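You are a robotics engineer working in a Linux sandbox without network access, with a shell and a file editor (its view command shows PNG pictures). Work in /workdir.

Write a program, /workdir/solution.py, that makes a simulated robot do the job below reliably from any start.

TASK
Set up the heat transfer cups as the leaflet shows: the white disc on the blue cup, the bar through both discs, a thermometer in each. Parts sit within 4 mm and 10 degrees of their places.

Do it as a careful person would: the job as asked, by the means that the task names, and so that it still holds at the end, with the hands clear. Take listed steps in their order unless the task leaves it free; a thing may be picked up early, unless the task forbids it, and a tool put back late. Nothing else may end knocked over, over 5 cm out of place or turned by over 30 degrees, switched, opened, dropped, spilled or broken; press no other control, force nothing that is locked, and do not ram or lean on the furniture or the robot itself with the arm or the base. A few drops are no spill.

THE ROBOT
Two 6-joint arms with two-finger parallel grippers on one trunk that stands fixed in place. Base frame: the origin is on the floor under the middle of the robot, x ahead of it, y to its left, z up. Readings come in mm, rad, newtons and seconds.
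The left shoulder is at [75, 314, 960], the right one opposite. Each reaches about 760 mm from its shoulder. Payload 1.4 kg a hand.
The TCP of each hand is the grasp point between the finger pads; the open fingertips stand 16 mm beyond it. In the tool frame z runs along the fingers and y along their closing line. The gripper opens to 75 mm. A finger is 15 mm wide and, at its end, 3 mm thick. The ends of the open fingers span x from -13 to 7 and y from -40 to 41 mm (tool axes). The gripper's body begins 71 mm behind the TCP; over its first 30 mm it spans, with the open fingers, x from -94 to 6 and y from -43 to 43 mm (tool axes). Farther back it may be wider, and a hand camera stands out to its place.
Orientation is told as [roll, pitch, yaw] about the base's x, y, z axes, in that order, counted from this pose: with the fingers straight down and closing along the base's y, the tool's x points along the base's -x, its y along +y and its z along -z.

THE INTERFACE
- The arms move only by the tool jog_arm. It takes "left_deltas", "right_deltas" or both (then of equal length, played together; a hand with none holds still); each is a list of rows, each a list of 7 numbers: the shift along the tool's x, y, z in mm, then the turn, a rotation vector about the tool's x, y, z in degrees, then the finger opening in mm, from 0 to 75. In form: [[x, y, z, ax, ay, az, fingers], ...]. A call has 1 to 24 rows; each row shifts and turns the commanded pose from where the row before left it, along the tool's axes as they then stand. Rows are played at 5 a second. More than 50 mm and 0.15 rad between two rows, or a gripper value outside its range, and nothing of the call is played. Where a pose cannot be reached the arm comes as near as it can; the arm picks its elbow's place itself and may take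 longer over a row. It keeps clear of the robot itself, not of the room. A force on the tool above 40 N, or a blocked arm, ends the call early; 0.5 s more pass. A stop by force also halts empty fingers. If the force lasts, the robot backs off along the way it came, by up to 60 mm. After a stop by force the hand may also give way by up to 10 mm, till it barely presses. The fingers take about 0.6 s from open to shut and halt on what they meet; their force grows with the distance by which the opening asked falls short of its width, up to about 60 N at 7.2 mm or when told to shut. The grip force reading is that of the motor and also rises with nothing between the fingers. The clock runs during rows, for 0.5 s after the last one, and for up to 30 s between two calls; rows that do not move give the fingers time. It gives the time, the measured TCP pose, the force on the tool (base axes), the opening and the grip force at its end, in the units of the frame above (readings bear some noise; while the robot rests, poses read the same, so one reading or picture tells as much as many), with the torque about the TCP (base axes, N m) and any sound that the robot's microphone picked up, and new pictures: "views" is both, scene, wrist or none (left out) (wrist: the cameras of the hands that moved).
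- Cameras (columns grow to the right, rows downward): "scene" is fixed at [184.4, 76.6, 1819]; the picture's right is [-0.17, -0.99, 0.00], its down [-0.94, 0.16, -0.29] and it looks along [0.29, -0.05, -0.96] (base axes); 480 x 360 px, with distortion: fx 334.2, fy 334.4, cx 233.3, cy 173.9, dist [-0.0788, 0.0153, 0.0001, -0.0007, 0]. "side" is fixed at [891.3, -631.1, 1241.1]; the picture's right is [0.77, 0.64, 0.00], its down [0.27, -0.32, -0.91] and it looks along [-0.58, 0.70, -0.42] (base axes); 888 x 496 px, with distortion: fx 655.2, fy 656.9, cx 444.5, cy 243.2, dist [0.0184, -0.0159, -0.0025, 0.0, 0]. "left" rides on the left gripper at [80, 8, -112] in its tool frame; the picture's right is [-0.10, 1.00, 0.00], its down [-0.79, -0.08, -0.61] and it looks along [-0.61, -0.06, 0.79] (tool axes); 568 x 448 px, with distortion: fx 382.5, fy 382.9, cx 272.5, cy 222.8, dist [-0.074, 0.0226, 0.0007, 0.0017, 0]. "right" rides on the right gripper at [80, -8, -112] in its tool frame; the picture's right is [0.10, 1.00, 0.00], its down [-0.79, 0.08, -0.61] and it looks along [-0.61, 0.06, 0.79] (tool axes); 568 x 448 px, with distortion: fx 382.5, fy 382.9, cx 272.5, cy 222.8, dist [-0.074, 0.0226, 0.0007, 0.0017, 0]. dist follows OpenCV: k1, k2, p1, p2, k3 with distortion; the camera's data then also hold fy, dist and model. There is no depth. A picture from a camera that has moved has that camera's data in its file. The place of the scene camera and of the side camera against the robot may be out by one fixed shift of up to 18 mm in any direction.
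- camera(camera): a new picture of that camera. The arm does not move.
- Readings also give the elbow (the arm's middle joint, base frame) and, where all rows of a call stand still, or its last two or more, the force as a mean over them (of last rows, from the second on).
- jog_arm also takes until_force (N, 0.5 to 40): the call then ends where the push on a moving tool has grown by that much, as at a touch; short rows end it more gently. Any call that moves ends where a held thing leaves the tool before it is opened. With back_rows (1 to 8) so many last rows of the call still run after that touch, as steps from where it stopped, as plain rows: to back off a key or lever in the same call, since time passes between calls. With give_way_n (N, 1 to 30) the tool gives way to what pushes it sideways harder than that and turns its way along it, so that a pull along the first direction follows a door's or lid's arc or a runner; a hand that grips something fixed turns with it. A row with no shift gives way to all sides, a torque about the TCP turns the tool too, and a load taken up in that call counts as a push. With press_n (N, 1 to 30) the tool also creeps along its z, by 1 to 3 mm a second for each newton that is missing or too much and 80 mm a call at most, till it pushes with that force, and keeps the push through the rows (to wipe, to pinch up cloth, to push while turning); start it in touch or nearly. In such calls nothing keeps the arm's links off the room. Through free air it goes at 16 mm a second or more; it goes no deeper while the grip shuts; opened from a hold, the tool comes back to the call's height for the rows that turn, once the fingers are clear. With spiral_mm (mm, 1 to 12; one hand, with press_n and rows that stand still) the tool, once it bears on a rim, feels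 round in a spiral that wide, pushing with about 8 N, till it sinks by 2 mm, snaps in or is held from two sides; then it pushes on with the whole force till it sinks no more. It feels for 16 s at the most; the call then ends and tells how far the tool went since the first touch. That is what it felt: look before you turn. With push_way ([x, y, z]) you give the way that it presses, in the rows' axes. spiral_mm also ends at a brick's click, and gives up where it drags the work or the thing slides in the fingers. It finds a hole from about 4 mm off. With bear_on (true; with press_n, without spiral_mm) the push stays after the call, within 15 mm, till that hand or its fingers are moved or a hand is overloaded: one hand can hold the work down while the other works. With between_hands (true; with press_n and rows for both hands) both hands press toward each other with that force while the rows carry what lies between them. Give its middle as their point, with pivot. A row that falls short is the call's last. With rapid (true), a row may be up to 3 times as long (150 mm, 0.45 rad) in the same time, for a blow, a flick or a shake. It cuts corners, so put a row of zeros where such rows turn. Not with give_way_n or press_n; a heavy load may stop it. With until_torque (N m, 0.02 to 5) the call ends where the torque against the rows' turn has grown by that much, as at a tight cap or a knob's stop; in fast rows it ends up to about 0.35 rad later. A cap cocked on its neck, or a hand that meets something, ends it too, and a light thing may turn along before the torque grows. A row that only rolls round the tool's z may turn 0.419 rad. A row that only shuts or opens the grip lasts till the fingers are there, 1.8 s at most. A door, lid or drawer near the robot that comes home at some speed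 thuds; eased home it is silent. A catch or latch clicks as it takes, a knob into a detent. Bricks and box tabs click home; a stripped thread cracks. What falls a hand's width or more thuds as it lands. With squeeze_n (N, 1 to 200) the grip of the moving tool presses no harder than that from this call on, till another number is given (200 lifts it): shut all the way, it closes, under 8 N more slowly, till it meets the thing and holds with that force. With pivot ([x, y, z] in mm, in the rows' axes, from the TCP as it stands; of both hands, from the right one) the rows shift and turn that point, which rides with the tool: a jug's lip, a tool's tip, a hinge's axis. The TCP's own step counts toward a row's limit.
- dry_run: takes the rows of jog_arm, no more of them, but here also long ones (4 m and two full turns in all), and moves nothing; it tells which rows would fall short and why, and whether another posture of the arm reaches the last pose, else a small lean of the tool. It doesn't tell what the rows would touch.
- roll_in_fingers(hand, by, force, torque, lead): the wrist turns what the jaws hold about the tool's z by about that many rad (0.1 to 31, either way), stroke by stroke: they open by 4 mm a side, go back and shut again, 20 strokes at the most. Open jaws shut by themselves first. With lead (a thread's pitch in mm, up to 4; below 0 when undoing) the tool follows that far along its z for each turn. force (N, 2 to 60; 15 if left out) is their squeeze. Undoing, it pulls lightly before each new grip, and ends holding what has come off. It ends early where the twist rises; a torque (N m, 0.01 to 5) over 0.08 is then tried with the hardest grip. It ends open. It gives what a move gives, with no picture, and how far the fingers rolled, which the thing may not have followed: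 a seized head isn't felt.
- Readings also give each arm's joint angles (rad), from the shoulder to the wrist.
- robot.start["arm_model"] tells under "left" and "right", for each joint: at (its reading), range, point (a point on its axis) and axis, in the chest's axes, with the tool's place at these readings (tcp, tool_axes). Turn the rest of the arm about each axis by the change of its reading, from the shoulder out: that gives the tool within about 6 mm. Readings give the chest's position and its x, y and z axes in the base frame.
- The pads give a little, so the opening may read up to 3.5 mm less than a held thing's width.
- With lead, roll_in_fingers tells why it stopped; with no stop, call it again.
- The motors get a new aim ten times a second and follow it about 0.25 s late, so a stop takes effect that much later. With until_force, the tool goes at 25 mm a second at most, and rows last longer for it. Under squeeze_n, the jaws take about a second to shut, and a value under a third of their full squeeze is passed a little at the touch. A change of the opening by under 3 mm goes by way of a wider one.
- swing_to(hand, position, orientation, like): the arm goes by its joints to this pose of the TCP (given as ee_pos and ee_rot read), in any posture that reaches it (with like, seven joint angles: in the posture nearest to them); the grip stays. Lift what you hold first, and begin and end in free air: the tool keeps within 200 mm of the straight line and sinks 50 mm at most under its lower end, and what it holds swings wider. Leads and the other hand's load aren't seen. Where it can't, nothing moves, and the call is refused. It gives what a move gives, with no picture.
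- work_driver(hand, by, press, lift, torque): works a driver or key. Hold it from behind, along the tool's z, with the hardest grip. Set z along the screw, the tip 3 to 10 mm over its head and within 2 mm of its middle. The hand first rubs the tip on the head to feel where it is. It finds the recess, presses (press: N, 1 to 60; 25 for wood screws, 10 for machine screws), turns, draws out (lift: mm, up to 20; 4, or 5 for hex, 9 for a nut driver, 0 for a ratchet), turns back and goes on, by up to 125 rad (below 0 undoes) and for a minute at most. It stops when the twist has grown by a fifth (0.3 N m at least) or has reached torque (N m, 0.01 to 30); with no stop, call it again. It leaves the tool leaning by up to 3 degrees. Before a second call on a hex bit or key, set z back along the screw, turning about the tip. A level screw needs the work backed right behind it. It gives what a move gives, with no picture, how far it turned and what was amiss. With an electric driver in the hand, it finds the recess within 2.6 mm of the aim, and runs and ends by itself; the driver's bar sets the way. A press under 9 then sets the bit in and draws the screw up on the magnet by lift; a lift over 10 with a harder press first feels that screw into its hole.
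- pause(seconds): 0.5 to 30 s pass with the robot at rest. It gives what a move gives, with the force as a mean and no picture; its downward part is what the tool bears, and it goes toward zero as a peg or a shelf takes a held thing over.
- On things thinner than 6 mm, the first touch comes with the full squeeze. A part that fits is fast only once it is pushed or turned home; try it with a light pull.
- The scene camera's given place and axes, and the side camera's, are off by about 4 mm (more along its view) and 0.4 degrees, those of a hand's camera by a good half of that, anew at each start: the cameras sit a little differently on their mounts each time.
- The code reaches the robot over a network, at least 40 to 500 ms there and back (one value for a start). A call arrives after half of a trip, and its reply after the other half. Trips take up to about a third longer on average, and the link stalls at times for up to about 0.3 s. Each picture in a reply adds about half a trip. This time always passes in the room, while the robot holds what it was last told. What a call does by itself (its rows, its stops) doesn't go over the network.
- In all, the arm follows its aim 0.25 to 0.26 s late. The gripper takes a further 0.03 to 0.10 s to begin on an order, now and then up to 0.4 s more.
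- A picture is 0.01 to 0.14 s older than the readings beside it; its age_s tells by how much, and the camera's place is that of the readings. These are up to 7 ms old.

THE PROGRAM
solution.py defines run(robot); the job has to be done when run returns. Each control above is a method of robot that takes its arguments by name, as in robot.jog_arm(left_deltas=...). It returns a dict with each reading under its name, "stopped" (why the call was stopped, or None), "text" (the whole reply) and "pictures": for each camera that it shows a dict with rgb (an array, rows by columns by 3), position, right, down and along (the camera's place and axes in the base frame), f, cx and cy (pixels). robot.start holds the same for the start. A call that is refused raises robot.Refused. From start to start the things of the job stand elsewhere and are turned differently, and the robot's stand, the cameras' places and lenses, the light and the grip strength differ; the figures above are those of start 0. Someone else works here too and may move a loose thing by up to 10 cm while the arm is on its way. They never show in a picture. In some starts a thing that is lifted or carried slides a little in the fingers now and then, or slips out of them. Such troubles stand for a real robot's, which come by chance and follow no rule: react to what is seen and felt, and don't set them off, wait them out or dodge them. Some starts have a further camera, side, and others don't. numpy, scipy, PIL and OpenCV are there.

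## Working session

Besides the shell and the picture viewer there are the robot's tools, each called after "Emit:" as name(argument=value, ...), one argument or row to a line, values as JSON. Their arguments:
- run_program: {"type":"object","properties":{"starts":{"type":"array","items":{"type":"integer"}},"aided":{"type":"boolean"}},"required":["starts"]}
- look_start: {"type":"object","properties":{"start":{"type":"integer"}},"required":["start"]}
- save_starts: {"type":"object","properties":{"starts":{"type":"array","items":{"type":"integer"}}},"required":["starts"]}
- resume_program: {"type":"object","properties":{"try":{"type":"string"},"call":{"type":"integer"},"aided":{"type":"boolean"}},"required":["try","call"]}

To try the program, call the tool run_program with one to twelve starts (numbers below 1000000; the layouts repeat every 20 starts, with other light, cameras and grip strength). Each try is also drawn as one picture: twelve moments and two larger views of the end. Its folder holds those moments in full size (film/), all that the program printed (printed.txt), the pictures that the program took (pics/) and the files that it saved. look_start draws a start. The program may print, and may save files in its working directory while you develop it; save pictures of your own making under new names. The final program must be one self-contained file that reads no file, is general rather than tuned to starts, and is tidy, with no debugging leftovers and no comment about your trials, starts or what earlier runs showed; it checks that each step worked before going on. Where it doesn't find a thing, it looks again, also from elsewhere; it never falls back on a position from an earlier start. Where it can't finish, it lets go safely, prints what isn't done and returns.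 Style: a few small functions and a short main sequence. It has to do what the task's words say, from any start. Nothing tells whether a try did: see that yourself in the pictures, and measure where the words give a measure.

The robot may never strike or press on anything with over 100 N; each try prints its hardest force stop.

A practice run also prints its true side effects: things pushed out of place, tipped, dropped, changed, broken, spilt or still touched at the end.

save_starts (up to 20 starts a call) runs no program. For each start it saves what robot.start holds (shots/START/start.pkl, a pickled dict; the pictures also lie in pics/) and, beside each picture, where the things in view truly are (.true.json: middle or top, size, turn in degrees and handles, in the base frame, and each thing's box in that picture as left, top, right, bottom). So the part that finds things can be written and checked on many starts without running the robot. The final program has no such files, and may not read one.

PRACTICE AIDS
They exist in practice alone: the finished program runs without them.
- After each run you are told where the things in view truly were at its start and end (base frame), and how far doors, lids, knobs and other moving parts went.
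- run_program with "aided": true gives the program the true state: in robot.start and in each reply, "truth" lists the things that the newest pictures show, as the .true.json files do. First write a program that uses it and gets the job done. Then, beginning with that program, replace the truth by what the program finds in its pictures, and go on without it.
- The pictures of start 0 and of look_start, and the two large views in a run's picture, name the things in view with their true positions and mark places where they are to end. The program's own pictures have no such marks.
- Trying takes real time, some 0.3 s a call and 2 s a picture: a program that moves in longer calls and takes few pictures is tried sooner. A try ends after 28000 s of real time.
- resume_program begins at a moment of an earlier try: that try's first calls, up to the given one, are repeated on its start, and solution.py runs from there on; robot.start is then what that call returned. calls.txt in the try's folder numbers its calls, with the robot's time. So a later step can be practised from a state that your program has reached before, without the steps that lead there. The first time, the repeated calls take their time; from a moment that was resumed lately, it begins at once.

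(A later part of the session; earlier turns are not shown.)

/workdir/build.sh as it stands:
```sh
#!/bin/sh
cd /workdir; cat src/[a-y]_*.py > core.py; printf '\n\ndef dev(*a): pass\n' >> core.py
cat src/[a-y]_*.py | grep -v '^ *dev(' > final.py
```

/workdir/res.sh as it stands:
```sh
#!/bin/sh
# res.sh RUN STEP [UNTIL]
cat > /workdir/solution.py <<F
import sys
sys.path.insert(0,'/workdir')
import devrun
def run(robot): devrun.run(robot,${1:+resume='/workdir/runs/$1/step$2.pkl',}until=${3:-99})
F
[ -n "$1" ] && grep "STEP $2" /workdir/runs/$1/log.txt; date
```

```bash
cd /workdir && ./build.sh && ./res.sh; cat src/f_survey.py src/g_room.py src/h_arm.py
```

```text
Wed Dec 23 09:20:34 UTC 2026


# ---------------------------------------------------------------- finding things by colour

def ring(radius, height, count=12):
    return radius * circle(Z, count + 0.5, 2 * np.pi) + height * Z


def patch(xs, ys, height):
    return np.array([(x, y, height) for x in xs for y in ys], float)


def border(half_x, half_y, height):
    return np.vstack([patch(np.linspace(-0.8, 0.8, 5) * half_x, (-half_y, half_y), height),
                      patch((-half_x, half_x), np.linspace(-0.7, 0.7, 4) * half_y, height)])


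def leaflet_face(xs, shares):
    return np.array([(x, -96 + 190 * share, 265 * share) for x in xs for share in shares])


# Ranges of log brightness and of log red over blue, both against the table top.
TONES = {"table": (-0.4, 0.18, -0.12, 0.15), "wood": (-0.45, 0.5, 0.6, 1.3), "white": (0.3, 2, -0.15, 0.3),
         "black": (-5, -0.85, -0.35, 0.3), "blue": (-1.2, 0.2, -4, -0.45), "rim": (0.1, 1, -0.35, -0.02),
         "pale": (0.15, 2, -0.02, 0.3), "shade": (-1.6, -0.3, -0.4, 0.3), "dim": (-1.6, 0, -0.6, 0.3)}
# For each kind: the turn after which it looks the same again, and groups of points with their tone.
COLOURS = {
    "leaflet": (2 * np.pi, [(leaflet_face(np.linspace(-195, 195, 9), (0.03, 0.45, 0.85)), "white"),
                            (leaflet_face((-203, 203), np.linspace(0.1, 0.95, 6)), "white"),
                            (patch(np.linspace(-200, 200, 9), [-112], 0), "table"),
                            (leaflet_face((-226, 226), np.linspace(0.05, 0.6, 5)), "table")]),
    "holder": (np.pi, [(border(102, 40, 25), "wood"), (patch((-12, 0, 12), (-20, 20), 25), "wood"), (border(124, 62, 10), "table")]),
    "stand": (np.pi, [(border(56, 22, 30), "wood"), (patch((-22, -11, 0, 11, 22), (-5, 5), 125), "white"),
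                      (border(76, 42, 15), "table")]),
    "block": (np.pi, [(border(22, 49, 45), "wood"), (patch([0], (-12, 0, 12), 45), "wood"), (border(46, 73, 25), "table")]),
    "blue cup": (0, [(ring(23, 70), "blue"), (ring(19, 25), "blue"), (ring(8, 75), "dim"), (ring(46, 40), "table")]),
    "white disc": (0, [(ring(22, 20), "white"), (ring(40, 15), "table")]),
    "black disc": (0, [(ring(22, 20), "black"), (ring(8, 20), "black"), (ring(42, 15), "table")]),
    "sleeve": (0, [(ring(27.5, 60), "rim"), (ring(15, 60), "shade"), (ring(48, 35), "table")]),
    "white cup": (0, [(ring(22.5, 75), "pale"), (ring(9, 75), "dim"), (ring(46, 40), "table")]),
}
ENOUGH = {"blue cup": 0.7, "sleeve": 1.09, "white cup": 1.05, "white disc": 1.1}
CELL = 2.5
AREA = np.arange(40, 1100, CELL), np.arange(-800, 850, CELL)


class Plan:
    """A picture seen as maps of the table top, one for each height and tone."""

    def __init__(self, picture):
        self.picture, self.layers, self.maps = picture, {}, {}
        rgb = np.log(cv2.GaussianBlur(picture.rgb, (0, 0), 0.5) + 6)
        self.tones = np.dstack([rgb.mean(2), rgb[..., 0] - rgb[..., 2]])
        self.tones[picture.covered] = np.nan
        middle = self.layer(0)[70:260, 150:500].reshape(-1, 2)
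        counts, *bins = np.histogram2d(*middle[np.isfinite(middle[:, 0])].T, (np.arange(4, 5.6, 0.04), np.arange(-0.5, 0.5, 0.02)))
        peak = np.unravel_index(cv2.GaussianBlur(counts, (0, 0), 1.5).argmax(), counts.shape)
        self.table = np.array([edges[i:i + 2].mean() for edges, i in zip(bins, peak)], np.float32)

    def layer(self, height):
        if height not in self.layers:
            grid = np.stack(np.broadcast_arrays(AREA[0][::4, None], AREA[1][::4], TABLE + height), -1)
            pixels = self.picture.project(apply(inv(self.picture.camera.pose()), grid)).astype(np.float32)
            pixels = cv2.warpAffine(pixels, 4.0 * np.eye(2, 3), (len(AREA[1]), len(AREA[0])), borderMode=cv2.BORDER_REPLICATE)
            self.layers[height] = cv2.remap(self.tones, pixels, None, cv2.INTER_LINEAR, borderValue=(np.nan,) * 4)
        return self.layers[height]

    def tone_map(self, tone, height):
        if (tone, height) not in self.maps:
            values, limits = np.moveaxis(self.layer(height) - self.table, 2, 0), np.reshape(TONES[tone], (2, 2)).tolist()
            outside = sum(((v - v.clip(*limit)) / soft) ** 2 for v, limit, soft in zip(values, limits, (0.12, 0.08)))
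            self.maps[tone, height] = np.pad(np.nan_to_num(np.exp(-outside), nan=0.35), 120, constant_values=0.35)
        return self.maps[tone, height]

    def scores(self, groups, turn):
        rows, columns, total = len(AREA[0]), len(AREA[1]), 1.0
        for points, tone in groups:
            cells = np.round(points @ turn.T / (CELL, CELL, 5)).astype(int) + (120, 120, 0)
            fit = sum(self.tone_map(tone, 5 * z)[x:x + rows, y:y + columns] for x, y, z in cells) / len(cells)
            total = total * (0.1 + 0.9 * fit)
        return total ** (1 / len(groups))

    def candidates(self, kind, count=5):
        """The best places for a kind of thing, as (score, pose)."""
        period, groups = COLOURS[kind]
        yaws = np.arange(0, period or 0.01, 6 * DEG)
        best, which = 0.0, 0
        for i, yaw in enumerate(yaws):
            score = self.scores(groups, about(Z, yaw))
            best, which = np.maximum(best, score), np.where(score > best, i, which)
        found = []
        for _ in range(count):
            x, y = np.unravel_index(best.argmax(), best.shape)
            found.append((best[x, y], upright(AREA[0][x], AREA[1][y], TABLE, yaws[which[x, y]])))
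            best[max(x - 18, 0):x + 19, max(y - 18, 0):y + 19] = 0
        return found


NOWHERE = upright(0, 0, -3000)


def standing(shift, turn):
    """The doubt about a thing that stands flat."""
    return spread((shift, shift, 0.3), (0.1, 0.1, turn))


def spot(world, picture, thing):
    """Looks for a thing all over a picture, by its colours and then its edges."""
    sigma, trials = standing(60, 10 if COLOURS[thing.kind][0] else 0), []
    former = thing.local
    world.settle(thing, None, former, sigma)
    others = world.solids()
    for score, place in Plan(picture).candidates(thing.kind):
        if score > 0.45 and distance(place[:3, 3] + 10 * Z, others) > 15:
            thing.local = place = place @ upright(0, 0, 0, np.pi * (COLOURS[thing.kind][0] == np.pi and place[:, 0] @ former[:, 0] < 0))
            match = Match(world, picture, world.family(thing)).refine((4, 3, 2, 2))
            trials.append((score + 0.6 * match.worth(), place, match))
            dev("trial", thing, score, match)
    score, place, match = max(trials, key=lambda trial: trial[0], default=(0, NOWHERE, None))
    found = score > ENOUGH.get(thing.kind, 1.0)
    thing.local = place if found else former
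    if found:
        world.accept(match)
        world.loosen(thing, sigma / 25)
        picture.cover(thing.solids())
    return found


# ---------------------------------------------------------------- the room that an arm needs

# Balls that fill an arm, as link, x, y, z and radius; those of a finger are counted from its pad.
ARM_BALLS = np.array([(1, 0, 0, 150, 36), (1, 0, 0, 205, 38), (1, 0, 0, 264, 48)]
                     + [(2, x, 0, 60, 42) for x in (0, 60, 120, 180, 245)]
                     + [(3, 35, 0, 15, 42), (3, 74, 0, 55, 48), (4, 10, 0, 0, 42), (6, 45, 0, -120, 13)])
CAMERA_BALLS = {"left": (6, 89, 9, -124, 19), "right": (6, 89, -9, -124, 19)}
PALM_BALLS = np.array([(6, -44, 0, -120, 40)] + [(6, x, y, -84, 25) for x in (-74, -44, -14) for y in (-32, 0, 32)])
FINGER_BALLS = np.array([(6, -9, 2, 12, 4), (6, 3, 2, 12, 4), (6, -8, 3, 1, 7), (6, 2, 3, 1, 7), (6, -6, 6, -15, 14),
                         (6, -10, 10, -36, 19), (6, -35, 8, -48, 18), (6, -8, 12, -60, 19), (6, -55, 8, -60, 17), (6, -82, 6, -62, 14)])
STAND_SOLIDS = solids_of([Box((-140, -435, 780), (166, 435, 858)), Tube((-60, 0, 850), (-60, 0, 1800), 35)]
                         + [Tube(base - 110 * Z, base + 35 * Z, 45) for base in BASES.values()])
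BALL_FACES = unit(np.array([n for n in np.indices((3, 3, 3)).reshape(3, -1).T - 1.0 if 1 <= n @ n <= 2]))


def skin(parts):
    """Points spread over the outside of a thing."""
    halves = [np.split(part.corners, 2) for part in parts if part.corners is not None]
    return np.vstack([np.linspace(low, high, 2 + int(np.linalg.norm(high[0] - low[0]) / 30))[:, ::1 + len(low) // 8].reshape(-1, 3)
                      for low, high in halves])


def balls_of(side, opening, load=()):
    """The balls of a whole arm; load: points of what it holds, in the tool's frame."""
    fingers = [(FINGER_BALLS + (0, 0, opening / 2, 0, 0)) * (1, 1, sign, 1, 1) for sign in (1, -1)]
    return np.vstack([ARM_BALLS, CAMERA_BALLS[side], PALM_BALLS, *fingers] + [(6, *point, 0) for point in load])


def ball_centres(side, angles, balls):
    frames = np.stack(links(side, angles), -3)[..., balls[:, 0].astype(int), :3, :]
    return np.einsum("...bij,bj->...bi", frames[..., :3], balls[:, 1:4]) + frames[..., 3]


def arm_solids(side, angles, opening):
    balls = np.vstack([ARM_BALLS, CAMERA_BALLS[side]])
    reach = ball_centres(side, angles, balls) @ BALL_FACES.T + balls[:, 4:]
    planes = np.dstack([np.broadcast_to(BALL_FACES, reach.shape + (3,)), -reach])
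    return np.concatenate([moved_solids(forward(side, angles), hand_solids(opening)), planes])


def distance(points, solids):
    """How far points are at least from the nearest of the solids."""
    columns = np.c_[points.reshape(-1, 3), np.ones(points.size // 3)].T.astype(np.float32)
    gaps = np.full(columns.shape[1], 1e3, np.float32)
    for solid in solids.astype(np.float32):
        np.minimum(gaps, (solid @ columns).max(0), out=gaps)
    return gaps.reshape(points.shape[:-1])


def clearance(side, angles, balls, solids):
    """The least gap between the arm and the table or the solids, for each posture."""
    centres = ball_centres(side, angles, balls)
    return (np.minimum(distance(centres, solids), centres[..., 2] - TABLE) - balls[:, 4]).min(-1)


def short_of(value, enough, scale):
    return (np.maximum(enough - value, 0) / scale) ** 2


def strain(angles):
    """A cost that grows near the joints' limits and is infinite beyond them."""
    room, elbow = slack(angles), np.nan_to_num(angles[..., 2])
    cost = short_of(room, 0.4, 0.2) + short_of(room, 0.16, 0.04) + short_of(elbow, 1, 0.4) + short_of(-elbow, -2.3, 0.2)
    return np.where(room > 0.04, cost, np.inf)


def bent_paths(start, goal, bends, count):
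    """Joint paths with two arches added to the straight one; they are slow at both ends."""
    share = (1 - np.cos(np.linspace(0, np.pi, count)))[:, None] / 2
    arch = np.sin(np.pi * share) ** 0.8
    return start + share * (goal - start) + arch * ((1 - share) * bends[..., None, 0, :] + share * bends[..., None, 1, :])


def find_path(side, start, goal, balls, solids, rng):
    """A short joint path that keeps well clear, by narrowing down random arches."""
    mean, sigma = np.zeros((2, 6)), np.array([0.25, 0.35, 0.35, 0.35, 0.25, 0.25]) * np.ones((2, 1))
    least = min(20, clearance(side, np.array([start, goal]), balls, solids).min()) - 4
    best, margin = mean, min(0.06, slack(start), slack(goal)) - 1e-6
    for turn in range(12):
        bends = np.concatenate([[best], mean + sigma * rng.normal(size=(50 if turn else 0, 2, 6))])
        paths = bent_paths(start, goal, bends, 22)
        gaps = clearance(side, paths, balls, solids)
        steps = np.linalg.norm(np.diff(paths, axis=1) * (400, 450, 350, 200, 200, 100), axis=2)
        squeeze = short_of(gaps, 45, 12) + 50 * np.maximum(margin - slack(paths), 0)
        costs = (steps * (1 + squeeze[:, 1:] + squeeze[:, :-1])).sum(1) + 200 * np.maximum(least + 3 - gaps, 0).sum(1)
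        order = costs.argsort()
        best = bends[order[0]]
        if turn:
            mean, sigma = bends[order[:8]].mean(0), 0.4 * sigma + 0.6 * bends[order[:8]].std(0)
        path = bent_paths(start, goal, best, 60)
        if clearance(side, path, balls, solids).min() >= (least if turn > 2 else 40) and slack(path).min() >= margin:
            return bent_paths(start, goal, best, 4 + int(steps[order[0]].sum() / 22))[1:]
    raise Trouble("no free way for the %s arm" % side)


# ---------------------------------------------------------------- moving an arm

FRICTION = np.array([0.22, 1.25, 0.85, 0.58, 0.5, 0.58]) * DEG
JITTER = np.array([0.08, 0.12, 0.15, 0.13, 0.15, 0.15]) * DEG
JOINT_SETS = np.indices((2,) * 6).reshape(6, -1).T[1:]
PARKING = {side: inverse(side, pose(hand_turn(sign * 80 * DEG, 15 * DEG), (110, sign * 585, 1040))) for side, sign in zip(SIDES, (1, -1))}


class Arm(Hand):
    """Moves an arm by its joints and learns how far each trails its command in either direction."""

    def __init__(self, world, robot, side):
        super().__init__(world, side, np.full(6, 2.2 * DEG))
        self.world, self.robot, self.reply = world, robot, robot.start
        self.joints = self.command = read_joints(robot.start, side)
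        self.lags, self.grip, self.load = np.array([-FRICTION, FRICTION]), 75.0, None
        mount = inv(self.pose()) @ camera_pose(robot.start["pictures"][side])
        self.camera = Frame(world, self, mount, spread(1.7, 0.25))

    def read(self, reply):
        joints = read_joints(reply, self.side)
        travel = np.abs(joints - self.joints)
        drift = 0.12 * np.linalg.norm(travel) + 0.003 * np.minimum(travel / DEG, 1)
        self.world.loosen(self, np.sqrt(drift) * DEG)
        self.reply, self.joints, self.opening = reply, joints, max(reply[self.side + "_opening"], 0)

    def play(self, commands=(), rest=3, **options):
        """Sends joint commands as rows, followed by rows that stand still."""
        stops = np.array([self.command, *commands])
        steps = inv(forward(self.side, stops[:-1])) @ forward(self.side, stops[1:]) if len(commands) else []
        counts = [1 + int(max(np.linalg.norm(step[:3, 3]) / 44, np.linalg.norm(rotvec(step)) / 0.125)) for step in steps]
        aims = np.vstack([stops[:1]] + [np.linspace(a, b, n + 1)[1:] for a, b, n in zip(stops, stops[1:], counts)] + [stops[-1:]] * rest)
        for first in range(0, len(aims) - 1, 24):
            tools = forward(self.side, aims[first:first + 25])
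            steps = inv(tools[:-1]) @ tools[1:]
            rows = np.c_[steps[:, :3, 3], rotvec(steps) / DEG, np.full(len(steps), self.grip)]
            self.read(self.robot.jog_arm(**{self.side + "_deltas": rows.tolist()}, **options))
            self.command = aims[first + len(rows)]
            if self.reply["stopped"] or "as far as the arm can" in self.reply["text"]:
                self.command = self.joints
                raise Trouble("the %s arm stopped: %s" % (self.side, self.reply["stopped"] or "out of reach"))

    def follow(self, path, rest=3, free=True):
        """Follows true joint angles, leading each joint by its friction; free: nothing is touched."""
        lag, at, way, commands = self.command - self.joints, self.joints, np.zeros(6), []
        for goal in np.array(path) - self.offsets:
            moves = np.abs(goal - at) > 0.07 * DEG
            way, at = np.where(moves, np.sign(goal - at), way), np.where(moves, goal, at)
            lag = np.where(moves, np.where(way > 0, self.lags[1], self.lags[0]), lag)
            commands.append(at + lag)
        self.play(commands, rest)
        if free:
            error = np.abs(way) * np.clip(at - self.joints, -DEG, DEG)
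            self.lags = self.lags + error * np.where([way < 0, way > 0], 0.6, 0.3)

    def glide(self, goal, step=10, rest=3, free=True):
        """Moves the tool along a straight line."""
        offset = inv(self.pose()) @ goal
        count = 2 + int(max(np.linalg.norm(offset[:3, 3]), 250 * np.linalg.norm(rotvec(offset))) / step)
        path = inverse(self.side, between(self.pose(), goal, count))
        if slack(path - self.offsets).min() < 0.025:
            raise Trouble("a place is out of the %s arm's reach" % self.side)
        self.follow(path, rest, free)

    def rates(self, frame):
        """The twist that each joint gives to a frame on the tool, in that frame's axes."""
        return adjoint(inv(self.pose() @ frame)) @ joint_twists(self.side, self.angles())

    def trim(self, goal, frame, weights, tolerance, tries):
        """Corrects the pose of a frame on the tool; as joints stick and slip, as few as possible are turned.

        An error along the shoulder's own arc counts little. Gives the number of corrections."""
        for count in range(tries):
            offset, rates = inv(self.pose() @ frame) @ goal, self.rates(frame)
            arc, upward = unit(weights * rates[:, 1]), np.where(rates[2] < -20, -1, 1)
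            metric = (np.eye(6) - 0.72 * np.outer(arc, arc)) * weights
            rates, miss = metric @ rates, metric @ np.r_[offset[:3, 3], rotvec(offset)]
            dev("trim", self, miss)
            if np.linalg.norm(miss) < tolerance:
                return count
            sets = rates * JOINT_SETS[:, None]
            turns = np.linalg.solve(sets.swapaxes(1, 2) @ sets + 150 * np.eye(6), (miss @ sets)[..., None])[..., 0]
            best = np.argmin(((turns @ rates.T - miss) ** 2).sum(1) + 0.6 * ((sets * JITTER) ** 2).sum((1, 2)))
            end, run_up = self.angles() + turns[best], 0.6 * DEG * upward * JOINT_SETS[best]
            self.follow([end + run_up, end + run_up, end + run_up / 2, end], rest=1)
        return tries

    def relax(self):
        """Commands each joint to where it is, so that it neither pushes nor is about to slip."""
        self.play([self.joints + self.lags.mean(0)], rest=0)

    def balls(self):
        load = apply(self.load.local, skin(SHAPES[self.load.kind])) if self.load else ()
        return balls_of(self.side, self.opening, load)

    def travel(self, goal):
        """Goes round all obstacles to these joint angles."""
        solids = self.world.solids(but=[self, self.load])
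        self.follow(find_path(self.side, self.angles(), goal, self.balls(), solids, self.world.rng), rest=4)

    def park(self):
        if np.abs(self.angles() - PARKING[self.side]).max() > 0.2:
            self.travel(PARKING[self.side])

    def fingers(self, opening, squeeze=30):
        self.grip = float(min(opening, 75))
        self.play(rest=6, squeeze_n=squeeze)

    def picture(self):
        self.play(rest=1, views="wrist")
        picture = Picture(self.reply["pictures"][self.side], self.camera)
        picture.cover(moved_solids(self.pose(), hand_solids(self.opening)))
        return picture
```

```bash
cd /workdir && cat src/i_look.py src/j_plan.py
```

```text
# ---------------------------------------------------------------- looking

SIGHT = np.array([-0.47, 0, 0.883])
VIEWS = np.array([(azimuth * DEG, dip * DEG, scale) for azimuth in range(0, 360, 12) for dip in (15, 27, 39, 51, 63, 75)
                  for scale in (1, 1.2, 1.5, 1.9, 2.3)])
SWEEP = [(450, 250), (450, -250), (300, 0), (600, 0), (280, 420), (280, -380), (620, 380), (650, -330), (480, 560), (480, -540)]

KIT = ("leaflet", "holder", "stand", "block", "blue cup", "white disc", "black disc", "sleeve", "sleeve", "white cup",
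       "bar", "thermometer", "thermometer")
PLAY = {"bar": spread((0.7, 0.7, 0.3), (1.5, 0.2, 0.7)), "thermometer": spread((0.6, 0.6, 0.4), (1.8, 1.8, 0))}


class Seat:
    """Where a part goes: depth mm down openings, each a thing and a point on it; facing: a frame and a turn."""

    def __init__(self, openings, depth, facing=None):
        self.openings, self.depth, self.facing, self.spin = openings, depth, facing, 0.0
        self.base = openings[0][0]

    def pose(self, height=0.0):
        points = np.array([thing.point(point) for thing, point in self.openings])
        along = points[-1] - points[0]
        yaw = yaw_of(self.facing[0].pose()) + self.facing[1] if self.facing else np.arctan2(along[1], along[0])
        return upright(*points.mean(0) + (height - self.depth) * Z, yaw + self.spin)


class Bench:
    """The robot and what it knows of the kit."""

    def __init__(self, robot):
        self.robot, self.world = robot, World()
        self.arms = [Arm(self.world, robot, side) for side in SIDES]
        self.scene = Frame(self.world, None, camera_pose(robot.start["pictures"]["scene"]), spread(9, 0.4))
        self.table = Frame(self.world, None, upright(0, 0, TABLE), np.zeros(6))
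        self.things = [Frame(self.world, None, NOWHERE, np.zeros(6), kind) for kind in KIT]
        self.holder, stand, block = self.find("holder", "stand", "block")
        self.racks = [Seat([(stand, (x, 0, HEIGHTS["stand"])) for x in (-LEG, LEG)], HEIGHTS["stand"] - RACK_FLOOR)]
        self.racks += [Seat([(block, (0, y, HEIGHTS["block"]))], HEIGHTS["block"] - RACK_FLOOR) for y in (BLOCK_HOLE, -BLOCK_HOLE)]
        self.seats = dict(zip(self.find("bar", "thermometer"), self.racks))
        self.missing, self.turned, self.places = set(self.things) - set(self.seats), set(), []
        self.reseat()

    def find(self, *kinds):
        return [thing for kind in kinds for thing in self.things if thing.kind == kind]

    def other(self, arm):
        return self.arms[1 - self.arms.index(arm)]

    def nearest_arm(self, point):
        return min(self.arms, key=lambda arm: np.linalg.norm(point - BASES[arm.side]))

    def around(self, point, radius):
        return [thing for thing in self.things if thing.kind != "leaflet" and np.linalg.norm((thing.point() - point)[:2]) < radius]

    def reseat(self):
        """Takes each seated part to be somewhere within its play again, as any touch may shift it."""
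        self.world.loosen(self.holder, standing(0.3, 0.1))
        for part, seat in self.seats.items():
            place = upright(*seat.pose()[:3, 3], yaw_of(part.pose() if seat.facing else seat.pose()))
            play = PLAY.get(part.kind, spread((0.6, 0.6, 0.15), (0.3, 0.3, 2 * bool(seat.facing))))
            self.world.settle(part, seat.base, place, play, pose(place=0.7 * seat.depth * Z))


def vantage(bench, arm, points, span, dip, past=(), cost=lambda azimuth: 0, solids=None):
    """Joint angles from which the hand camera sees the points, about span mm off and dip steep; None if there are none."""
    azimuths, dips, scales = VIEWS.T
    turns = hand_turn(azimuths, np.arccos(-SIGHT[0]) - dips)
    eyes = np.mean(points, axis=0) - span * scales[:, None] * (turns @ SIGHT)
    angles = inverse(arm.side, pose(turns, eyes - turns @ arm.camera.local[:3, 3]))
    costs = strain(angles - arm.offsets) + ((dips - dip) / (22 * DEG)) ** 2 + 3 * (scales - 1) + cost(azimuths)
    fit = np.isfinite(costs)
    angles, eyes, costs = angles[fit], eyes[fit], costs[fit]
    gaps = clearance(arm.side, angles, arm.balls(), bench.world.solids(but=[arm]) if solids is None else solids)
    costs += np.where(gaps > 24, short_of(gaps, 55, 15), np.inf) + 0.3 * np.abs(angles - arm.angles()).sum(1)
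    costs += 12 * hidden(np.array(points), eyes[:, None], bench.world.solids(but=[arm, *past])).mean(1)
    return angles[costs.argmin()] if np.isfinite(costs).any() else None


def bearing(arm, point):
    """The direction in which a hand's camera sees a point."""
    sight = point - arm.camera.point()
    return np.arctan2(sight[1], sight[0])


def unlike(bearings):
    """A cost for looking again from one of these directions."""
    return lambda azimuth: sum(4 * np.cos((azimuth - old) / 2) ** 16 for old in bearings)


def find_slot(bench, picture, disc):
    """Turns a disc's model until its slot and hole lie on those in the picture."""
    relative = inv(picture.camera.pose()) @ disc.pose()
    edges = np.vstack([rows for part in SHAPES[disc.kind][2:] for rows in part.edges(1000 * Z, 2.0)])
    angles, scores = np.arange(0, 360, 6) * DEG, []
    for angle in angles:
        pixels, normals = picture.outline(moved_edges(relative @ upright(0, 0, 0, angle), edges))
        inner, outer = (cv2.remap(picture.rgb, (pixels + k * normals)[None].astype(np.float32), None, cv2.INTER_LINEAR) for k in (2, -2))
        scores.append(np.tanh(np.log((outer.sum(2) + 9) / (inner.sum(2) + 9)) / 0.25).mean())
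    best, scores = np.argmax(scores), np.array(scores)
    rival = scores[np.abs(wrap(angles - angles[best])) > 35 * DEG].max()
    dev("slot", disc, angles[best], scores[best], rival)
    if scores[best] < rival + 0.04:
        return False
    if disc not in bench.turned or abs(wrap(angles[best])) > 10 * DEG:
        bench.world.turn(disc, angles[best])
        bench.world.loosen(disc, spread(0, (0, 0, 5)))
        bench.turned.add(disc)
    return True


def look(bench, arm, things):
    """Fits things to a new picture of a hand's camera, and notes those that are gone; gives the picture and those that fit."""
    world, picture, seen = bench.world, arm.picture(), []
    dev("before", bench, picture, things)
    for root in sorted({thing.root() for thing in things}, key=bench.things.index):
        found = world.see(picture, world.family(root))
        if found:
            bench.missing.discard(root)
        elif root.parent is None and len(Match(world, picture, [root]).visible_edges()[0]) > 70:
            bench.missing.add(root)
            dev("missing", root.kind)
        if found and "disc" in root.kind and root.parent is None:
            found = world.see(picture, found) if find_slot(bench, picture, root) else []
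        seen += found
    dev("picture", bench, picture)
    return picture, seen


def inspect(bench, arm, thing, cost=lambda azimuth: 0):
    """Takes a hand to see a thing and its neighbours."""
    height = HEIGHTS[thing.kind]
    points = [thing.point(share * height * Z) for share in (0.3, 0.6, 1)]
    bench.other(arm).park()
    view = vantage(bench, arm, points, 210 + 0.5 * height, (35 if height > 100 else 55) * DEG, [thing, thing.parent], cost)
    if view is None:
        raise Trouble("the %s hand finds no place from which to see the %s" % (arm.side, thing.kind))
    arm.travel(view)
    return look(bench, arm, bench.around(thing.point(), 170))


def survey(bench):
    """Finds the missing things with the scene camera and, failing that, with the hands' cameras."""
    if not bench.missing:
        return
    for arm in bench.arms:
        arm.park()
    things = [thing for thing in bench.things if thing in bench.missing]
    for thing in things:
        thing.parent, thing.local = None, NOWHERE @ upright(0, 0, 0, yaw_of(thing.pose()))
    picture = Picture(bench.robot.camera(camera="scene")["pictures"]["scene"], bench.scene)
    for place in SWEEP + [None]:
        picture.cover(bench.world.solids(but=[picture.camera.parent]))
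        bench.missing -= {thing for thing in things if thing in bench.missing and spot(bench.world, picture, thing)}
        dev("picture", bench, picture)
        if not bench.missing.intersection(things):
            return
        if place:
            point = bench.table.point((*place, 0))
            arm = bench.nearest_arm(point)
            bench.other(arm).park()
            view = vantage(bench, arm, [point], 420, 60 * DEG)
            if view is not None:
                arm.travel(view)
                picture = look(bench, arm, bench.around(point, 250))[0]
    raise Trouble("the %s is nowhere to be seen" % " and the ".join(thing.kind for thing in bench.missing))


def locate(bench, thing, arm=None):
    """Sees a thing from near by; where it is not found, it is looked for anew."""
    tried = []
    for _ in range(5):
        bench.reseat()
        hand = arm or bench.nearest_arm(thing.point())
        picture, seen = inspect(bench, hand, thing, unlike(tried))
        if thing in seen and not bench.missing:
            return picture
        tried.append(bearing(hand, thing.point()))
        if len(tried) % 2 == 0 and thing.root() not in seen:
            bench.missing.add(thing.root())
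        survey(bench)
    raise Trouble("the %s is not recognised" % thing.kind)


def read_label(bench):
    """Sees the holder with both hands, and turns its model so that the red label is at -y."""
    holder, votes = bench.holder, []
    faces = [np.array([(x, y, 13) for x in np.linspace(-100, 100, 41)]) for y in (-49, 49)]
    for arm in 2 * bench.arms:
        picture, seen = inspect(bench, arm, holder, lambda azimuth: (1 + len(votes)) * np.cos(azimuth - yaw_of(holder.pose())) ** 2)
        if holder not in seen:
            picture = locate(bench, holder, arm)
        eye = (inv(holder.pose()) @ arm.camera.pose())[:3, 3]
        points = apply(holder.pose(), faces[int(eye[1] > 0)])
        colours = picture.colours(points[~hidden(points, arm.camera.point(), bench.world.solids(but=[arm, holder]))])
        plain = len(colours) > 8 and abs(eye[1]) > 49 + 0.15 * np.linalg.norm(eye)
        red = plain and np.mean(colours[:, 0] > 2.4 * colours[:, 1]) > 0.25
        dev("label", eye, colours)
        votes.append(plain * (1 + red) * (1 if red == (eye[1] < 0) else -1))
        if len(votes) > 1 and sum(votes):
            return bench.world.turn(holder, np.pi * (sum(votes) < 0))
    raise Trouble("the holder's label cannot be read")


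# ---------------------------------------------------------------- choosing a grip

# For each part: the height at which it is held, how deep in the fingers, and the least and most opening with it.
HOLDS = {"sleeve": (48, 2, 55, 64), "white cup": (68, 10, 44, 53), "blue cup": (68, 10, 44, 53), "white disc": (15, 10, 52.5, 62),
         "black disc": (15, 10, 52.5, 62), "bar": (119, 4, 17, 30), "thermometer": (184, 2, 3.5, 11)}
YAWS, PITCHES = np.arange(0, 360, 6) * DEG, np.r_[-48:0:8, 0:90:4] * DEG
BAR_LEANS = np.array([(pitch, roll) for pitch in range(-48, 49, 8) for roll in range(-60, 61, 6)]) * DEG
STANDOFF, HOVER = 45, 22


def grips(kind):
    """The ways to hold a part, as tool poses in its frame and their costs; the second axis runs round it."""
    height, depth = HOLDS[kind][:2]
    if kind == "bar":
        yaws, (pitches, rolls) = np.array([0, np.pi]), BAR_LEANS.T[..., None]
        costs = (pitches / 0.6) ** 2 + (rolls / 0.5) ** 2
    else:
        yaws, pitches, rolls = YAWS, PITCHES[:, None], 0.0
        costs = ((pitches - 0.28) / 0.5) ** 2
    return pose(hand_turn(yaws, pitches, rolls), height * Z) @ pose(place=(3, 0, -depth)), costs + 0 * yaws


def open_width(kind):
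    return min(75, HOLDS[kind][3] + 22)


def effort(bench, arm, part, place, tools, rise):
    """The cost of each way to hold a part at a place, to rise with it and to leave it."""
    tools = place @ tools
    angles = inverse(arm.side, np.array([tools, tools @ pose(place=-STANDOFF * Z), shifted(tools, rise * Z)]))
    costs = strain(angles - arm.offsets).max(0)
    fit = np.isfinite(costs)
    own = moved_solids(place, SOLIDS[part.kind][:2 if part.kind == "bar" else 0])
    balls, solids = balls_of(arm.side, open_width(part.kind)), np.concatenate([bench.world.solids(but=[part, *bench.arms]), own])
    tips = balls[:, 4] < 15
    gaps = np.minimum(clearance(arm.side, angles[:, fit], balls[~tips], solids), 4 * clearance(arm.side, angles[:, fit], balls[tips], solids)).min(0)
    costs[fit] += np.where(gaps > -2, short_of(gaps, 24, 10) + short_of(gaps, 9, 2), np.inf)
    return costs


def rise_of(part):
    """How far a part is lifted to come clear of what it stands in."""
    rim = part.parent.point(HEIGHTS[part.parent.kind] * Z)[2] if part.parent else TABLE
    return 25 + max(rim - part.point()[2], 10)


def seat_effort(bench, arm, part, seat, tools):
    seat.spin = 0.0
    return effort(bench, arm, part, seat.pose(), tools, seat.depth + HOVER + 5)


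def stops_for(bench, part):
    """Empty places where a part can stand for a while."""
    if part.kind in PLAY:
        holes = [Seat([(disc, HOLE)], CUP_FLOOR) for disc in bench.seats if "disc" in disc.kind]
        stops = bench.racks[:1] if part.kind == "bar" else bench.racks[1:] + holes
        return [stop for stop in stops if all(thing.kind != part.kind for thing in bench.around(stop.pose()[:3, 3], 12) if thing in bench.seats)]
    pairs = np.array(bench.places)[bench.world.rng.integers(len(bench.places), size=(300, 2))]
    spots = pairs[:, 0] + bench.world.rng.random((300, 1)) * (pairs[:, 1] - pairs[:, 0])
    gaps = np.min([distance(spots + height * Z, bench.world.solids(but=[part, *bench.arms])) for height in (15, 90)], axis=0)
    spots = sorted(spots[gaps > 62], key=lambda point: np.linalg.norm(point[:2] - (380, 0)))
    return [Seat([(bench.table, (x, y, 0))], 0) for x, y, _ in spots[:60:6]]


def plan_move(bench, part, seat, spurned):
    """The arm and grip that take a part to its seat, or else to a stop on the way: (arm, grip, seat)."""
    tools, costs = grips(part.kind)
    taking = {arm: costs + effort(bench, arm, part, part.pose(), tools, rise_of(part)) for arm in bench.arms}
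    for arm, approach in spurned:
        taking[arm] += 6 * np.maximum((part.pose() @ tools)[..., :3, 2] @ approach, 0) ** 30
    spun = (lambda cost: cost) if seat.facing else (lambda cost: cost.min(1, keepdims=True))
    seating = {arm: spun(seat_effort(bench, arm, part, seat, tools)) for arm in bench.arms}
    options = [(taking[arm] + seating[arm], arm, seat, 0) for arm in bench.arms]
    for stop in stops_for(bench, part) if min(option[0].min() for option in options) > 6 else ():
        there = {arm: seat_effort(bench, arm, part, stop, tools) for arm in bench.arms}
        for steps in range(0, len(YAWS), 2) if seat.facing else [0]:
            turned = {arm: np.roll(there[arm], -steps, 1) for arm in bench.arms}
            onward = min((costs + turned[arm] + seating[arm]).min() for arm in bench.arms)
            options += [(taking[arm] + spun(turned[arm]) + onward + 5, arm, stop, steps) for arm in bench.arms]
    total, arm, target, steps = min(options, key=lambda option: option[0].min())
    if not np.isfinite(total.min()):
        raise Trouble("the %s is out of reach" % part.kind)
    if seat.facing and target is not seat:
        target.facing = bench.table, YAWS[steps]
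    grip = tools[np.unravel_index(total.argmin(), total.shape)]
    dev("plan", part, arm, grip, total.min(), target is seat)
    return arm, grip, target


def choose_spin(bench, arm, part, seat):
    """Picks the turn about the upright in which a held part is best put down; gives its cost."""
    spins = np.radians([0] if seat.facing else [0, 180] if part.kind == "bar" else range(0, 360, 5))
    tools = upright(0, 0, 0, spins) @ inv(part.local)
    costs = seat_effort(bench, arm, part, seat, tools)
    costs += np.nan_to_num(inverse(arm.side, seat.pose() @ tools)[:, 4:] ** 2).sum(1)
    seat.spin = spins[costs.argmin()]
    return costs.min()
```

```bash
cd /workdir && cat src/k_hands.py src/m_main.py; cat ed.py off.py
```

```text
# ---------------------------------------------------------------- taking a part

def home_in(arm, goal, tolerance):
    """Glides the tool to a pose, and again while it rests too far off."""
    for _ in range(4):
        arm.glide(goal, step=5, rest=2)
        if np.linalg.norm((goal - arm.pose())[:3, 3] * (1, 1, 0.5)) < tolerance:
            return


def holds(arm, part):
    return HOLDS[part.kind][2] < arm.opening < HOLDS[part.kind][3]


def take_hold(bench, arm, part):
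    """Shuts the fingers, which centre the part and square it up."""
    arm.relax()
    arm.fingers(0)
    dev("grip", arm, part)
    if not holds(arm, part):
        back_off(arm, part)
        raise Trouble("the fingers missed the %s" % part.kind)
    held, middle = inv(arm.pose()) @ part.pose(), HOLDS[part.kind][0] * Z
    axis = held[:3, 0 if part.kind == "bar" else 2]
    turn = rot(np.cross(axis, unit(axis * (1, 0, 1)))) @ held[:3, :3]
    held = pose(turn, apply(held, middle[None])[0] * (1, 0, 1) - turn @ middle)
    bench.world.settle(part, arm, arm.pose() @ held, spread((1.5, 0.7, 1.5), (1, 2.5, 1.5)), pose(turn.T, middle))
    if part.kind == "bar":
        bench.world.loosen(part, spread(0, (5, 0, 0)), pose(place=middle))
    bench.seats.pop(part, None)
    arm.load = part


def back_off(arm, part):
    """Opens the fingers and draws them back."""
    arm.fingers(open_width(part.kind))
    arm.load = None
    arm.glide(arm.pose() @ pose(place=-STANDOFF * Z), step=6)


def pick_up(bench, arm, part, grip):
    """Takes a part from where it stands."""
    bench.other(arm).park()
    arm.fingers(open_width(part.kind))
    back = pose(place=-STANDOFF * Z)
    arm.travel(inverse(arm.side, part.pose() @ grip @ back))
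    for _ in range(3):
        before = part.pose()
        if part not in look(bench, arm, bench.around(part.point(), 110))[1] or bench.missing:
            raise Trouble("the %s or a neighbour is not where it was" % part.kind)
        if np.linalg.norm(rotvec(inv(before) @ part.pose())) > 15 * DEG:
            raise Trouble("the %s has been turned" % part.kind)
        if np.linalg.norm((part.pose() @ grip @ back - arm.pose())[:3, 3]) < 6:
            break
        arm.glide(part.pose() @ grip @ back)
    home_in(arm, part.pose() @ grip @ pose(place=-24 * Z), 2.5)
    home_in(arm, part.pose() @ grip, 1.8)
    rise = rise_of(part)
    take_hold(bench, arm, part)
    arm.glide(shifted(arm.pose(), rise * Z), step=5)
    see_load(bench, arm, part)


def see_load(bench, arm, part):
    """Checks that a part is still held, and sees how it lies in the fingers and what is near it."""
    axes = pose(part.local[:3, :3].T, HOLDS[part.kind][0] * Z)
    if not holds(arm, part):
        raise Trouble("the %s has slipped out of the fingers" % part.kind)
    for sigma in (spread((0.7, 0.1, 0.7), (0.2, 1, 0.2)), spread((5, 0.5, 5), (1, 10, 5))):
        bench.world.loosen(part, sigma, axes)
        if part in look(bench, arm, bench.around(part.point(), 135))[1]:
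            return


# ---------------------------------------------------------------- putting a part in

# For each part: how many side views it needs, the doubt and the miss that it allows (mm), and the lever of its turn.
CARE = {"sleeve": (0, 1.0, 1.2, 3), "white cup": (0, 0.8, 1.0, 3), "blue cup": (0, 0.8, 1.0, 3), "white disc": (1, 0.6, 0.8, 20),
        "black disc": (1, 0.6, 0.8, 20), "bar": (2, 0.7, 0.7, LEG), "thermometer": (2, 0.7, 0.7, 3)}
ASIDES = [(0, 0, 0), (0, 0, 0), (1.2, 0, 0), (-0.6, 1, 0), (-0.6, -1, 0)]


def miss_of(part, seat):
    return part.point() - seat.pose()[:3, 3]


def doubt_of(bench, part, seat):
    return max(bench.world.doubt(part, *opening) for opening in seat.openings)


def over_mouth(arm, part, seat, height, aside):
    """The part's pose from which the shoulder alone lowers it by height into the middle of its opening."""
    angles = inverse(arm.side, shifted(seat.pose(seat.depth - 1), aside) @ inv(part.local))
    if not slack(angles - arm.offsets) > 0:
        raise Trouble("the %s's place is out of reach" % part.kind)
    angles[1] += (height + 1) / arm.rates(part.local)[2, 1]
    return forward(arm.side, angles) @ part.local


def glance(bench, part):
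    """Each hand that is near a part looks at it from where it is; tells whether one of them saw it."""
    hands = [arm for arm in bench.arms if np.linalg.norm(arm.camera.point() - part.point()) < 450]
    return any([part in look(bench, arm, bench.around(part.point(), 135))[1] for arm in hands])


def watch(bench, arm, part, seat, bearings):
    """Lets the other hand see a held part's foot and its opening from a new side, if it can get there."""
    helper, tool = bench.other(arm), seat.pose() @ inv(part.local)
    points = [thing.point(point) + z * Z for thing, point in seat.openings for z in (2, 12, 30)]
    ahead = [arm_solids(arm.side, angles, open_width(part.kind)) for angles in inverse(arm.side, np.array([tool, tool @ pose(place=-STANDOFF * Z)]))]
    view = vantage(bench, helper, points, 190, 35 * DEG, [part, seat.base],
                   lambda azimuth: sum(6 * np.cos(azimuth - old) ** 4 + 30 * np.cos(azimuth - old) ** 100 for old in bearings[-2:]),
                   np.nan_to_num(np.concatenate([bench.world.solids(but=[helper]), *ahead]), nan=1e3))
    if view is not None and np.abs(view - helper.angles()).max() > 3 * DEG:
        helper.travel(view)
        bearings.append(bearing(helper, points[0]))
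        look(bench, helper, bench.around(points[0], 135))


def line_up(bench, arm, part, seat, attempt):
    """Brings a held part's foot just over its opening, as both hands' cameras see it."""
    views, doubt, tolerance, lever = CARE[part.kind] if seat.depth else (0, np.inf, 5, 3)
    weights, aside = np.array([1, 1, 1, 25, 25, lever]), ASIDES[attempt]
    arm.glide(shifted(arm.pose(), max(seat.depth + 10 - miss_of(part, seat)[2], 0) * Z), step=4, free=False)
    arm.glide(over_mouth(arm, part, seat, 11, aside) @ inv(part.local), step=5)
    arm.relax()
    see_load(bench, arm, part)
    bearings = [] if part.kind in PLAY else [bearing(arm, part.point())]
    for turn in range(4):
        for count in range(1 if turn else 4):
            if (turn == 0 and count < max(views, attempt > 0)) or doubt_of(bench, part, seat) > doubt:
                watch(bench, arm, part, seat, bearings)
        if doubt_of(bench, part, seat) > 3 * doubt or bench.missing:
            raise Trouble("the %s and its place cannot be seen well" % part.kind)
        if not arm.trim(over_mouth(arm, part, seat, 5.5, aside), part.local, weights, tolerance * 1.3 ** turn, 6):
            return
        glance(bench, part)


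def lower(arm, part, seat, height):
    """Lets a part down to a height over its seat, at first by the shoulder alone; stops if it is held up or pushed aside."""
    miss = miss_of(part, seat)
    wanted = miss[2]
    while height + 1 < miss[2] < wanted + 5.5 and np.linalg.norm(miss[:2]) < 7:
        entering = miss[2] > seat.depth - 4
        wanted = min(wanted, miss[2]) - (3.5 if entering else np.clip(wanted - 3, 3.5, 12))
        if entering:
            arm.follow([arm.angles() + np.eye(6)[1] * (wanted - miss[2]) / arm.rates(part.local)[2, 1]], rest=2, free=False)
        else:
            arm.glide(seat.pose(wanted) @ inv(part.local), step=4, rest=2, free=wanted > 2)
        miss = miss_of(part, seat)
        dev("lower", arm, part, seat, wanted)
    return miss[2] < height + (2.8 if seat.depth else 8)


def put_in(bench, arm, part, seat):
    """Brings a held part to its seat, lets it down into it and lets go."""
    if not np.isfinite(choose_spin(bench, arm, part, seat)):
        raise Trouble("the %s cannot be brought to its place" % part.kind)
    bench.other(arm).park()
    arm.travel(inverse(arm.side, seat.pose(seat.depth + HOVER) @ inv(part.local)))
    see_load(bench, arm, part)
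    for attempt in range(len(ASIDES)):
        if miss_of(part, seat)[2] > seat.depth - 15 or attempt == 3:
            line_up(bench, arm, part, seat, attempt)
        dev("hover", bench, arm, part, seat)
        entered = seat.depth < 50 or lower(arm, part, seat, 32)
        if entered and seat.depth > 50:
            glance(bench, part)
            bench.reseat()
            dev("hover", bench, arm, part, seat)
        home = entered and lower(arm, part, seat, 0)
        arm.relax()
        if home:
            bench.world.settle(part, seat.base if seat.depth else None, part.pose(), spread((1.2, 1.2, 2), (2.5, 2.5, 2)), pose(place=MIDDLES[part.kind]))
            return back_off(arm, part)
        bench.reseat()
    arm.glide(shifted(arm.pose(), (seat.depth + HOVER - miss_of(part, seat)[2]) * Z), step=4, free=False)
    raise Trouble("the %s does not go in" % part.kind)


def in_place(part, seat):
    miss, turn = inv(seat.pose()) @ part.pose(), 6 * DEG if seat.facing else np.pi
    sideways = np.linalg.norm(apply(miss, MIDDLES[part.kind][None])[0, :2])
    return sideways < 3.5 and abs(miss[2, 3]) < 2.5 and tilt_of(miss) < 3.5 * DEG and abs(yaw_of(miss)) <= turn


def sits(bench, arm, part, seat):
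    """Checks by pictures that a part which was let go is down in its seat."""
    seen, tried = [glance(bench, part)], []
    dev("placed", bench, part, seat)
    while not (any(seen) and in_place(part, seat)):
        if len(tried) == 2:
            return False
        tried.append(bearing(arm, part.point()))
        seen.append(part in inspect(bench, arm, part, unlike(tried))[1])
        dev("placed", bench, part, seat)
    return True


# ---------------------------------------------------------------- getting each step done

def deliver(bench, arm, part, seat):
    """Puts a held part into a seat and notes it there, once that has been seen."""
    put_in(bench, arm, part, seat)
    if not seat.depth:
        bench.world.settle(part, None, upright(*part.point()[:2], TABLE, yaw_of(part.pose())), standing(3, 3))
    elif sits(bench, arm, part, seat):
        bench.seats[part] = seat
        bench.reseat()


def set_aside(bench, arm):
    """Stands a held part in the handiest empty place."""
    part = arm.load
    stops = sorted(stops_for(bench, part), key=lambda stop: choose_spin(bench, arm, part, stop))
    if not stops:
        raise Trouble("there is no room for the %s" % part.kind)
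    deliver(bench, arm, part, stops[0])


def take_stock(bench):
    """Notes parts that have left the fingers, and finds again whatever has gone from its place."""
    for arm in bench.arms:
        if arm.load:
            arm.play(rest=1)
        if arm.load and not holds(arm, arm.load):
            bench.missing.add(arm.load)
            bench.world.settle(arm.load, None, NOWHERE, np.zeros(6))
            arm.load = None
    survey(bench)


def fit_part(bench, part, seat):
    """Gets a part into its seat, if need be by way of a stop and with several tries."""
    spurned, target, failures = [], seat, 0
    for _ in range(12):
        try:
            take_stock(bench)
            if part.parent not in bench.arms:
                locate(bench, part)
                arm, grip, target = plan_move(bench, part, seat, spurned)
                spurned.append((arm, (part.pose() @ grip)[:3, 2]))
                pick_up(bench, arm, part, grip)
                failures = 0
            if failures < 2:
                deliver(bench, part.parent, part, target)
                spurned.clear()
            else:
                set_aside(bench, part.parent)
        except (Trouble, bench.robot.Refused) as trouble:
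            dev("trouble", trouble)
            failures += 1
        if bench.seats.get(part) is seat:
            return
    raise Trouble("the %s could not be fitted" % part.kind)


# ---------------------------------------------------------------- the job

def steps_of(bench):
    """The leaflet's steps as (part, seat); the cold side is the holder's -x, the hot side its +x."""
    sleeves = sorted(bench.find("sleeve"), key=lambda sleeve: (inv(bench.holder.pose()) @ sleeve.pose())[0, 3])
    cups, discs = bench.find("white cup", "blue cup"), bench.find("black disc", "white disc")
    right = BASES[bench.nearest_arm(bench.find("block")[0].point()).side]
    sides = sorted((0, 1), key=lambda i: -np.linalg.norm(bench.holder.point(WELLS[i]) - right))
    thermometers = sorted(bench.find("thermometer"), key=lambda thing: np.linalg.norm(thing.point() - right))
    return ([(sleeves[i], Seat([(bench.holder, WELLS[i])], 14)) for i in sides]
            + [(cups[i], Seat([(sleeves[i], 60 * Z)], 54)) for i in sides]
            + [(discs[i], Seat([(cups[i], 75 * Z)], 7.6, (bench.holder, np.pi * i))) for i in sides]
            + [(bench.find("bar")[0], Seat([(disc, SLOT) for disc in discs], CUP_FLOOR))]
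            + [(thermometer, Seat([(discs[i], HOLE)], CUP_FLOOR)) for thermometer, i in zip(thermometers, sides)])


def run(robot):
    bench = Bench(robot)
    survey(bench)
    bench.places = [thing.point() for thing in bench.things[1:-3]]
    read_label(bench)
    for part, seat in steps_of(bench):
        fit_part(bench, part, seat)
    for arm in bench.arms:
        arm.park()
def sub(f,a,b,c=1):
    f=f if '/' in f or f.endswith('.py') else __import__('glob').glob(f'/workdir/src/{f}_*.py')[0]
    s=open(f).read(); assert a in s,(f,a); open(f,'w').write(s.replace(a,b,c))
"""offline replay of looks"""
import os,sys,glob,json,pickle
from dbg import *
import core
def load(name):
    class U(pickle.Unpickler):
        def persistent_load(s,p): return None
    return U(open(name,'rb')).load()
MS=[]
def dev(t,*a):
    if t=='fit': a[0].debug=a[1:]
    if t in('match','miss'): a[0].ok=t=='match'; MS.append(a[0])
core.dev=dev
def get(run,n):
    run=glob.glob(f'/workdir/runs/{run:03d}_*')[0] if isinstance(run,int) else glob.glob(f'/workdir/runs/{run}*')[0]
    b,cam,things=load(f'{run}/b{n:03d}.pkl'); arm=cam.parent
    pic=Picture(arm.reply['pictures'][arm.side],cam); pic.cover(moved_solids(arm.pose(),hand_solids(arm.opening)))
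    return b,arm,pic,things
def show(pic,ms,s=2): return draw(pic,ms,s)[::-1,::-1]
def desc(m): return ('' if m.ok else 'NO ')+f'[{m.worth():.2f} s{m.surprise:.0f}] '+', '.join(f'{t.kind} {s/max(n,1):.2f}/{n:.0f}' for t,s,n in zip(m.things,m.scores,m.counts) if n>11)
def relook(b,arm,pic,things):
    MS.clear(); arm.picture=lambda: pic; seen=look(b,arm,things)[1]; del arm.picture
    return [m for m in MS if m.counts.sum()>11]
```

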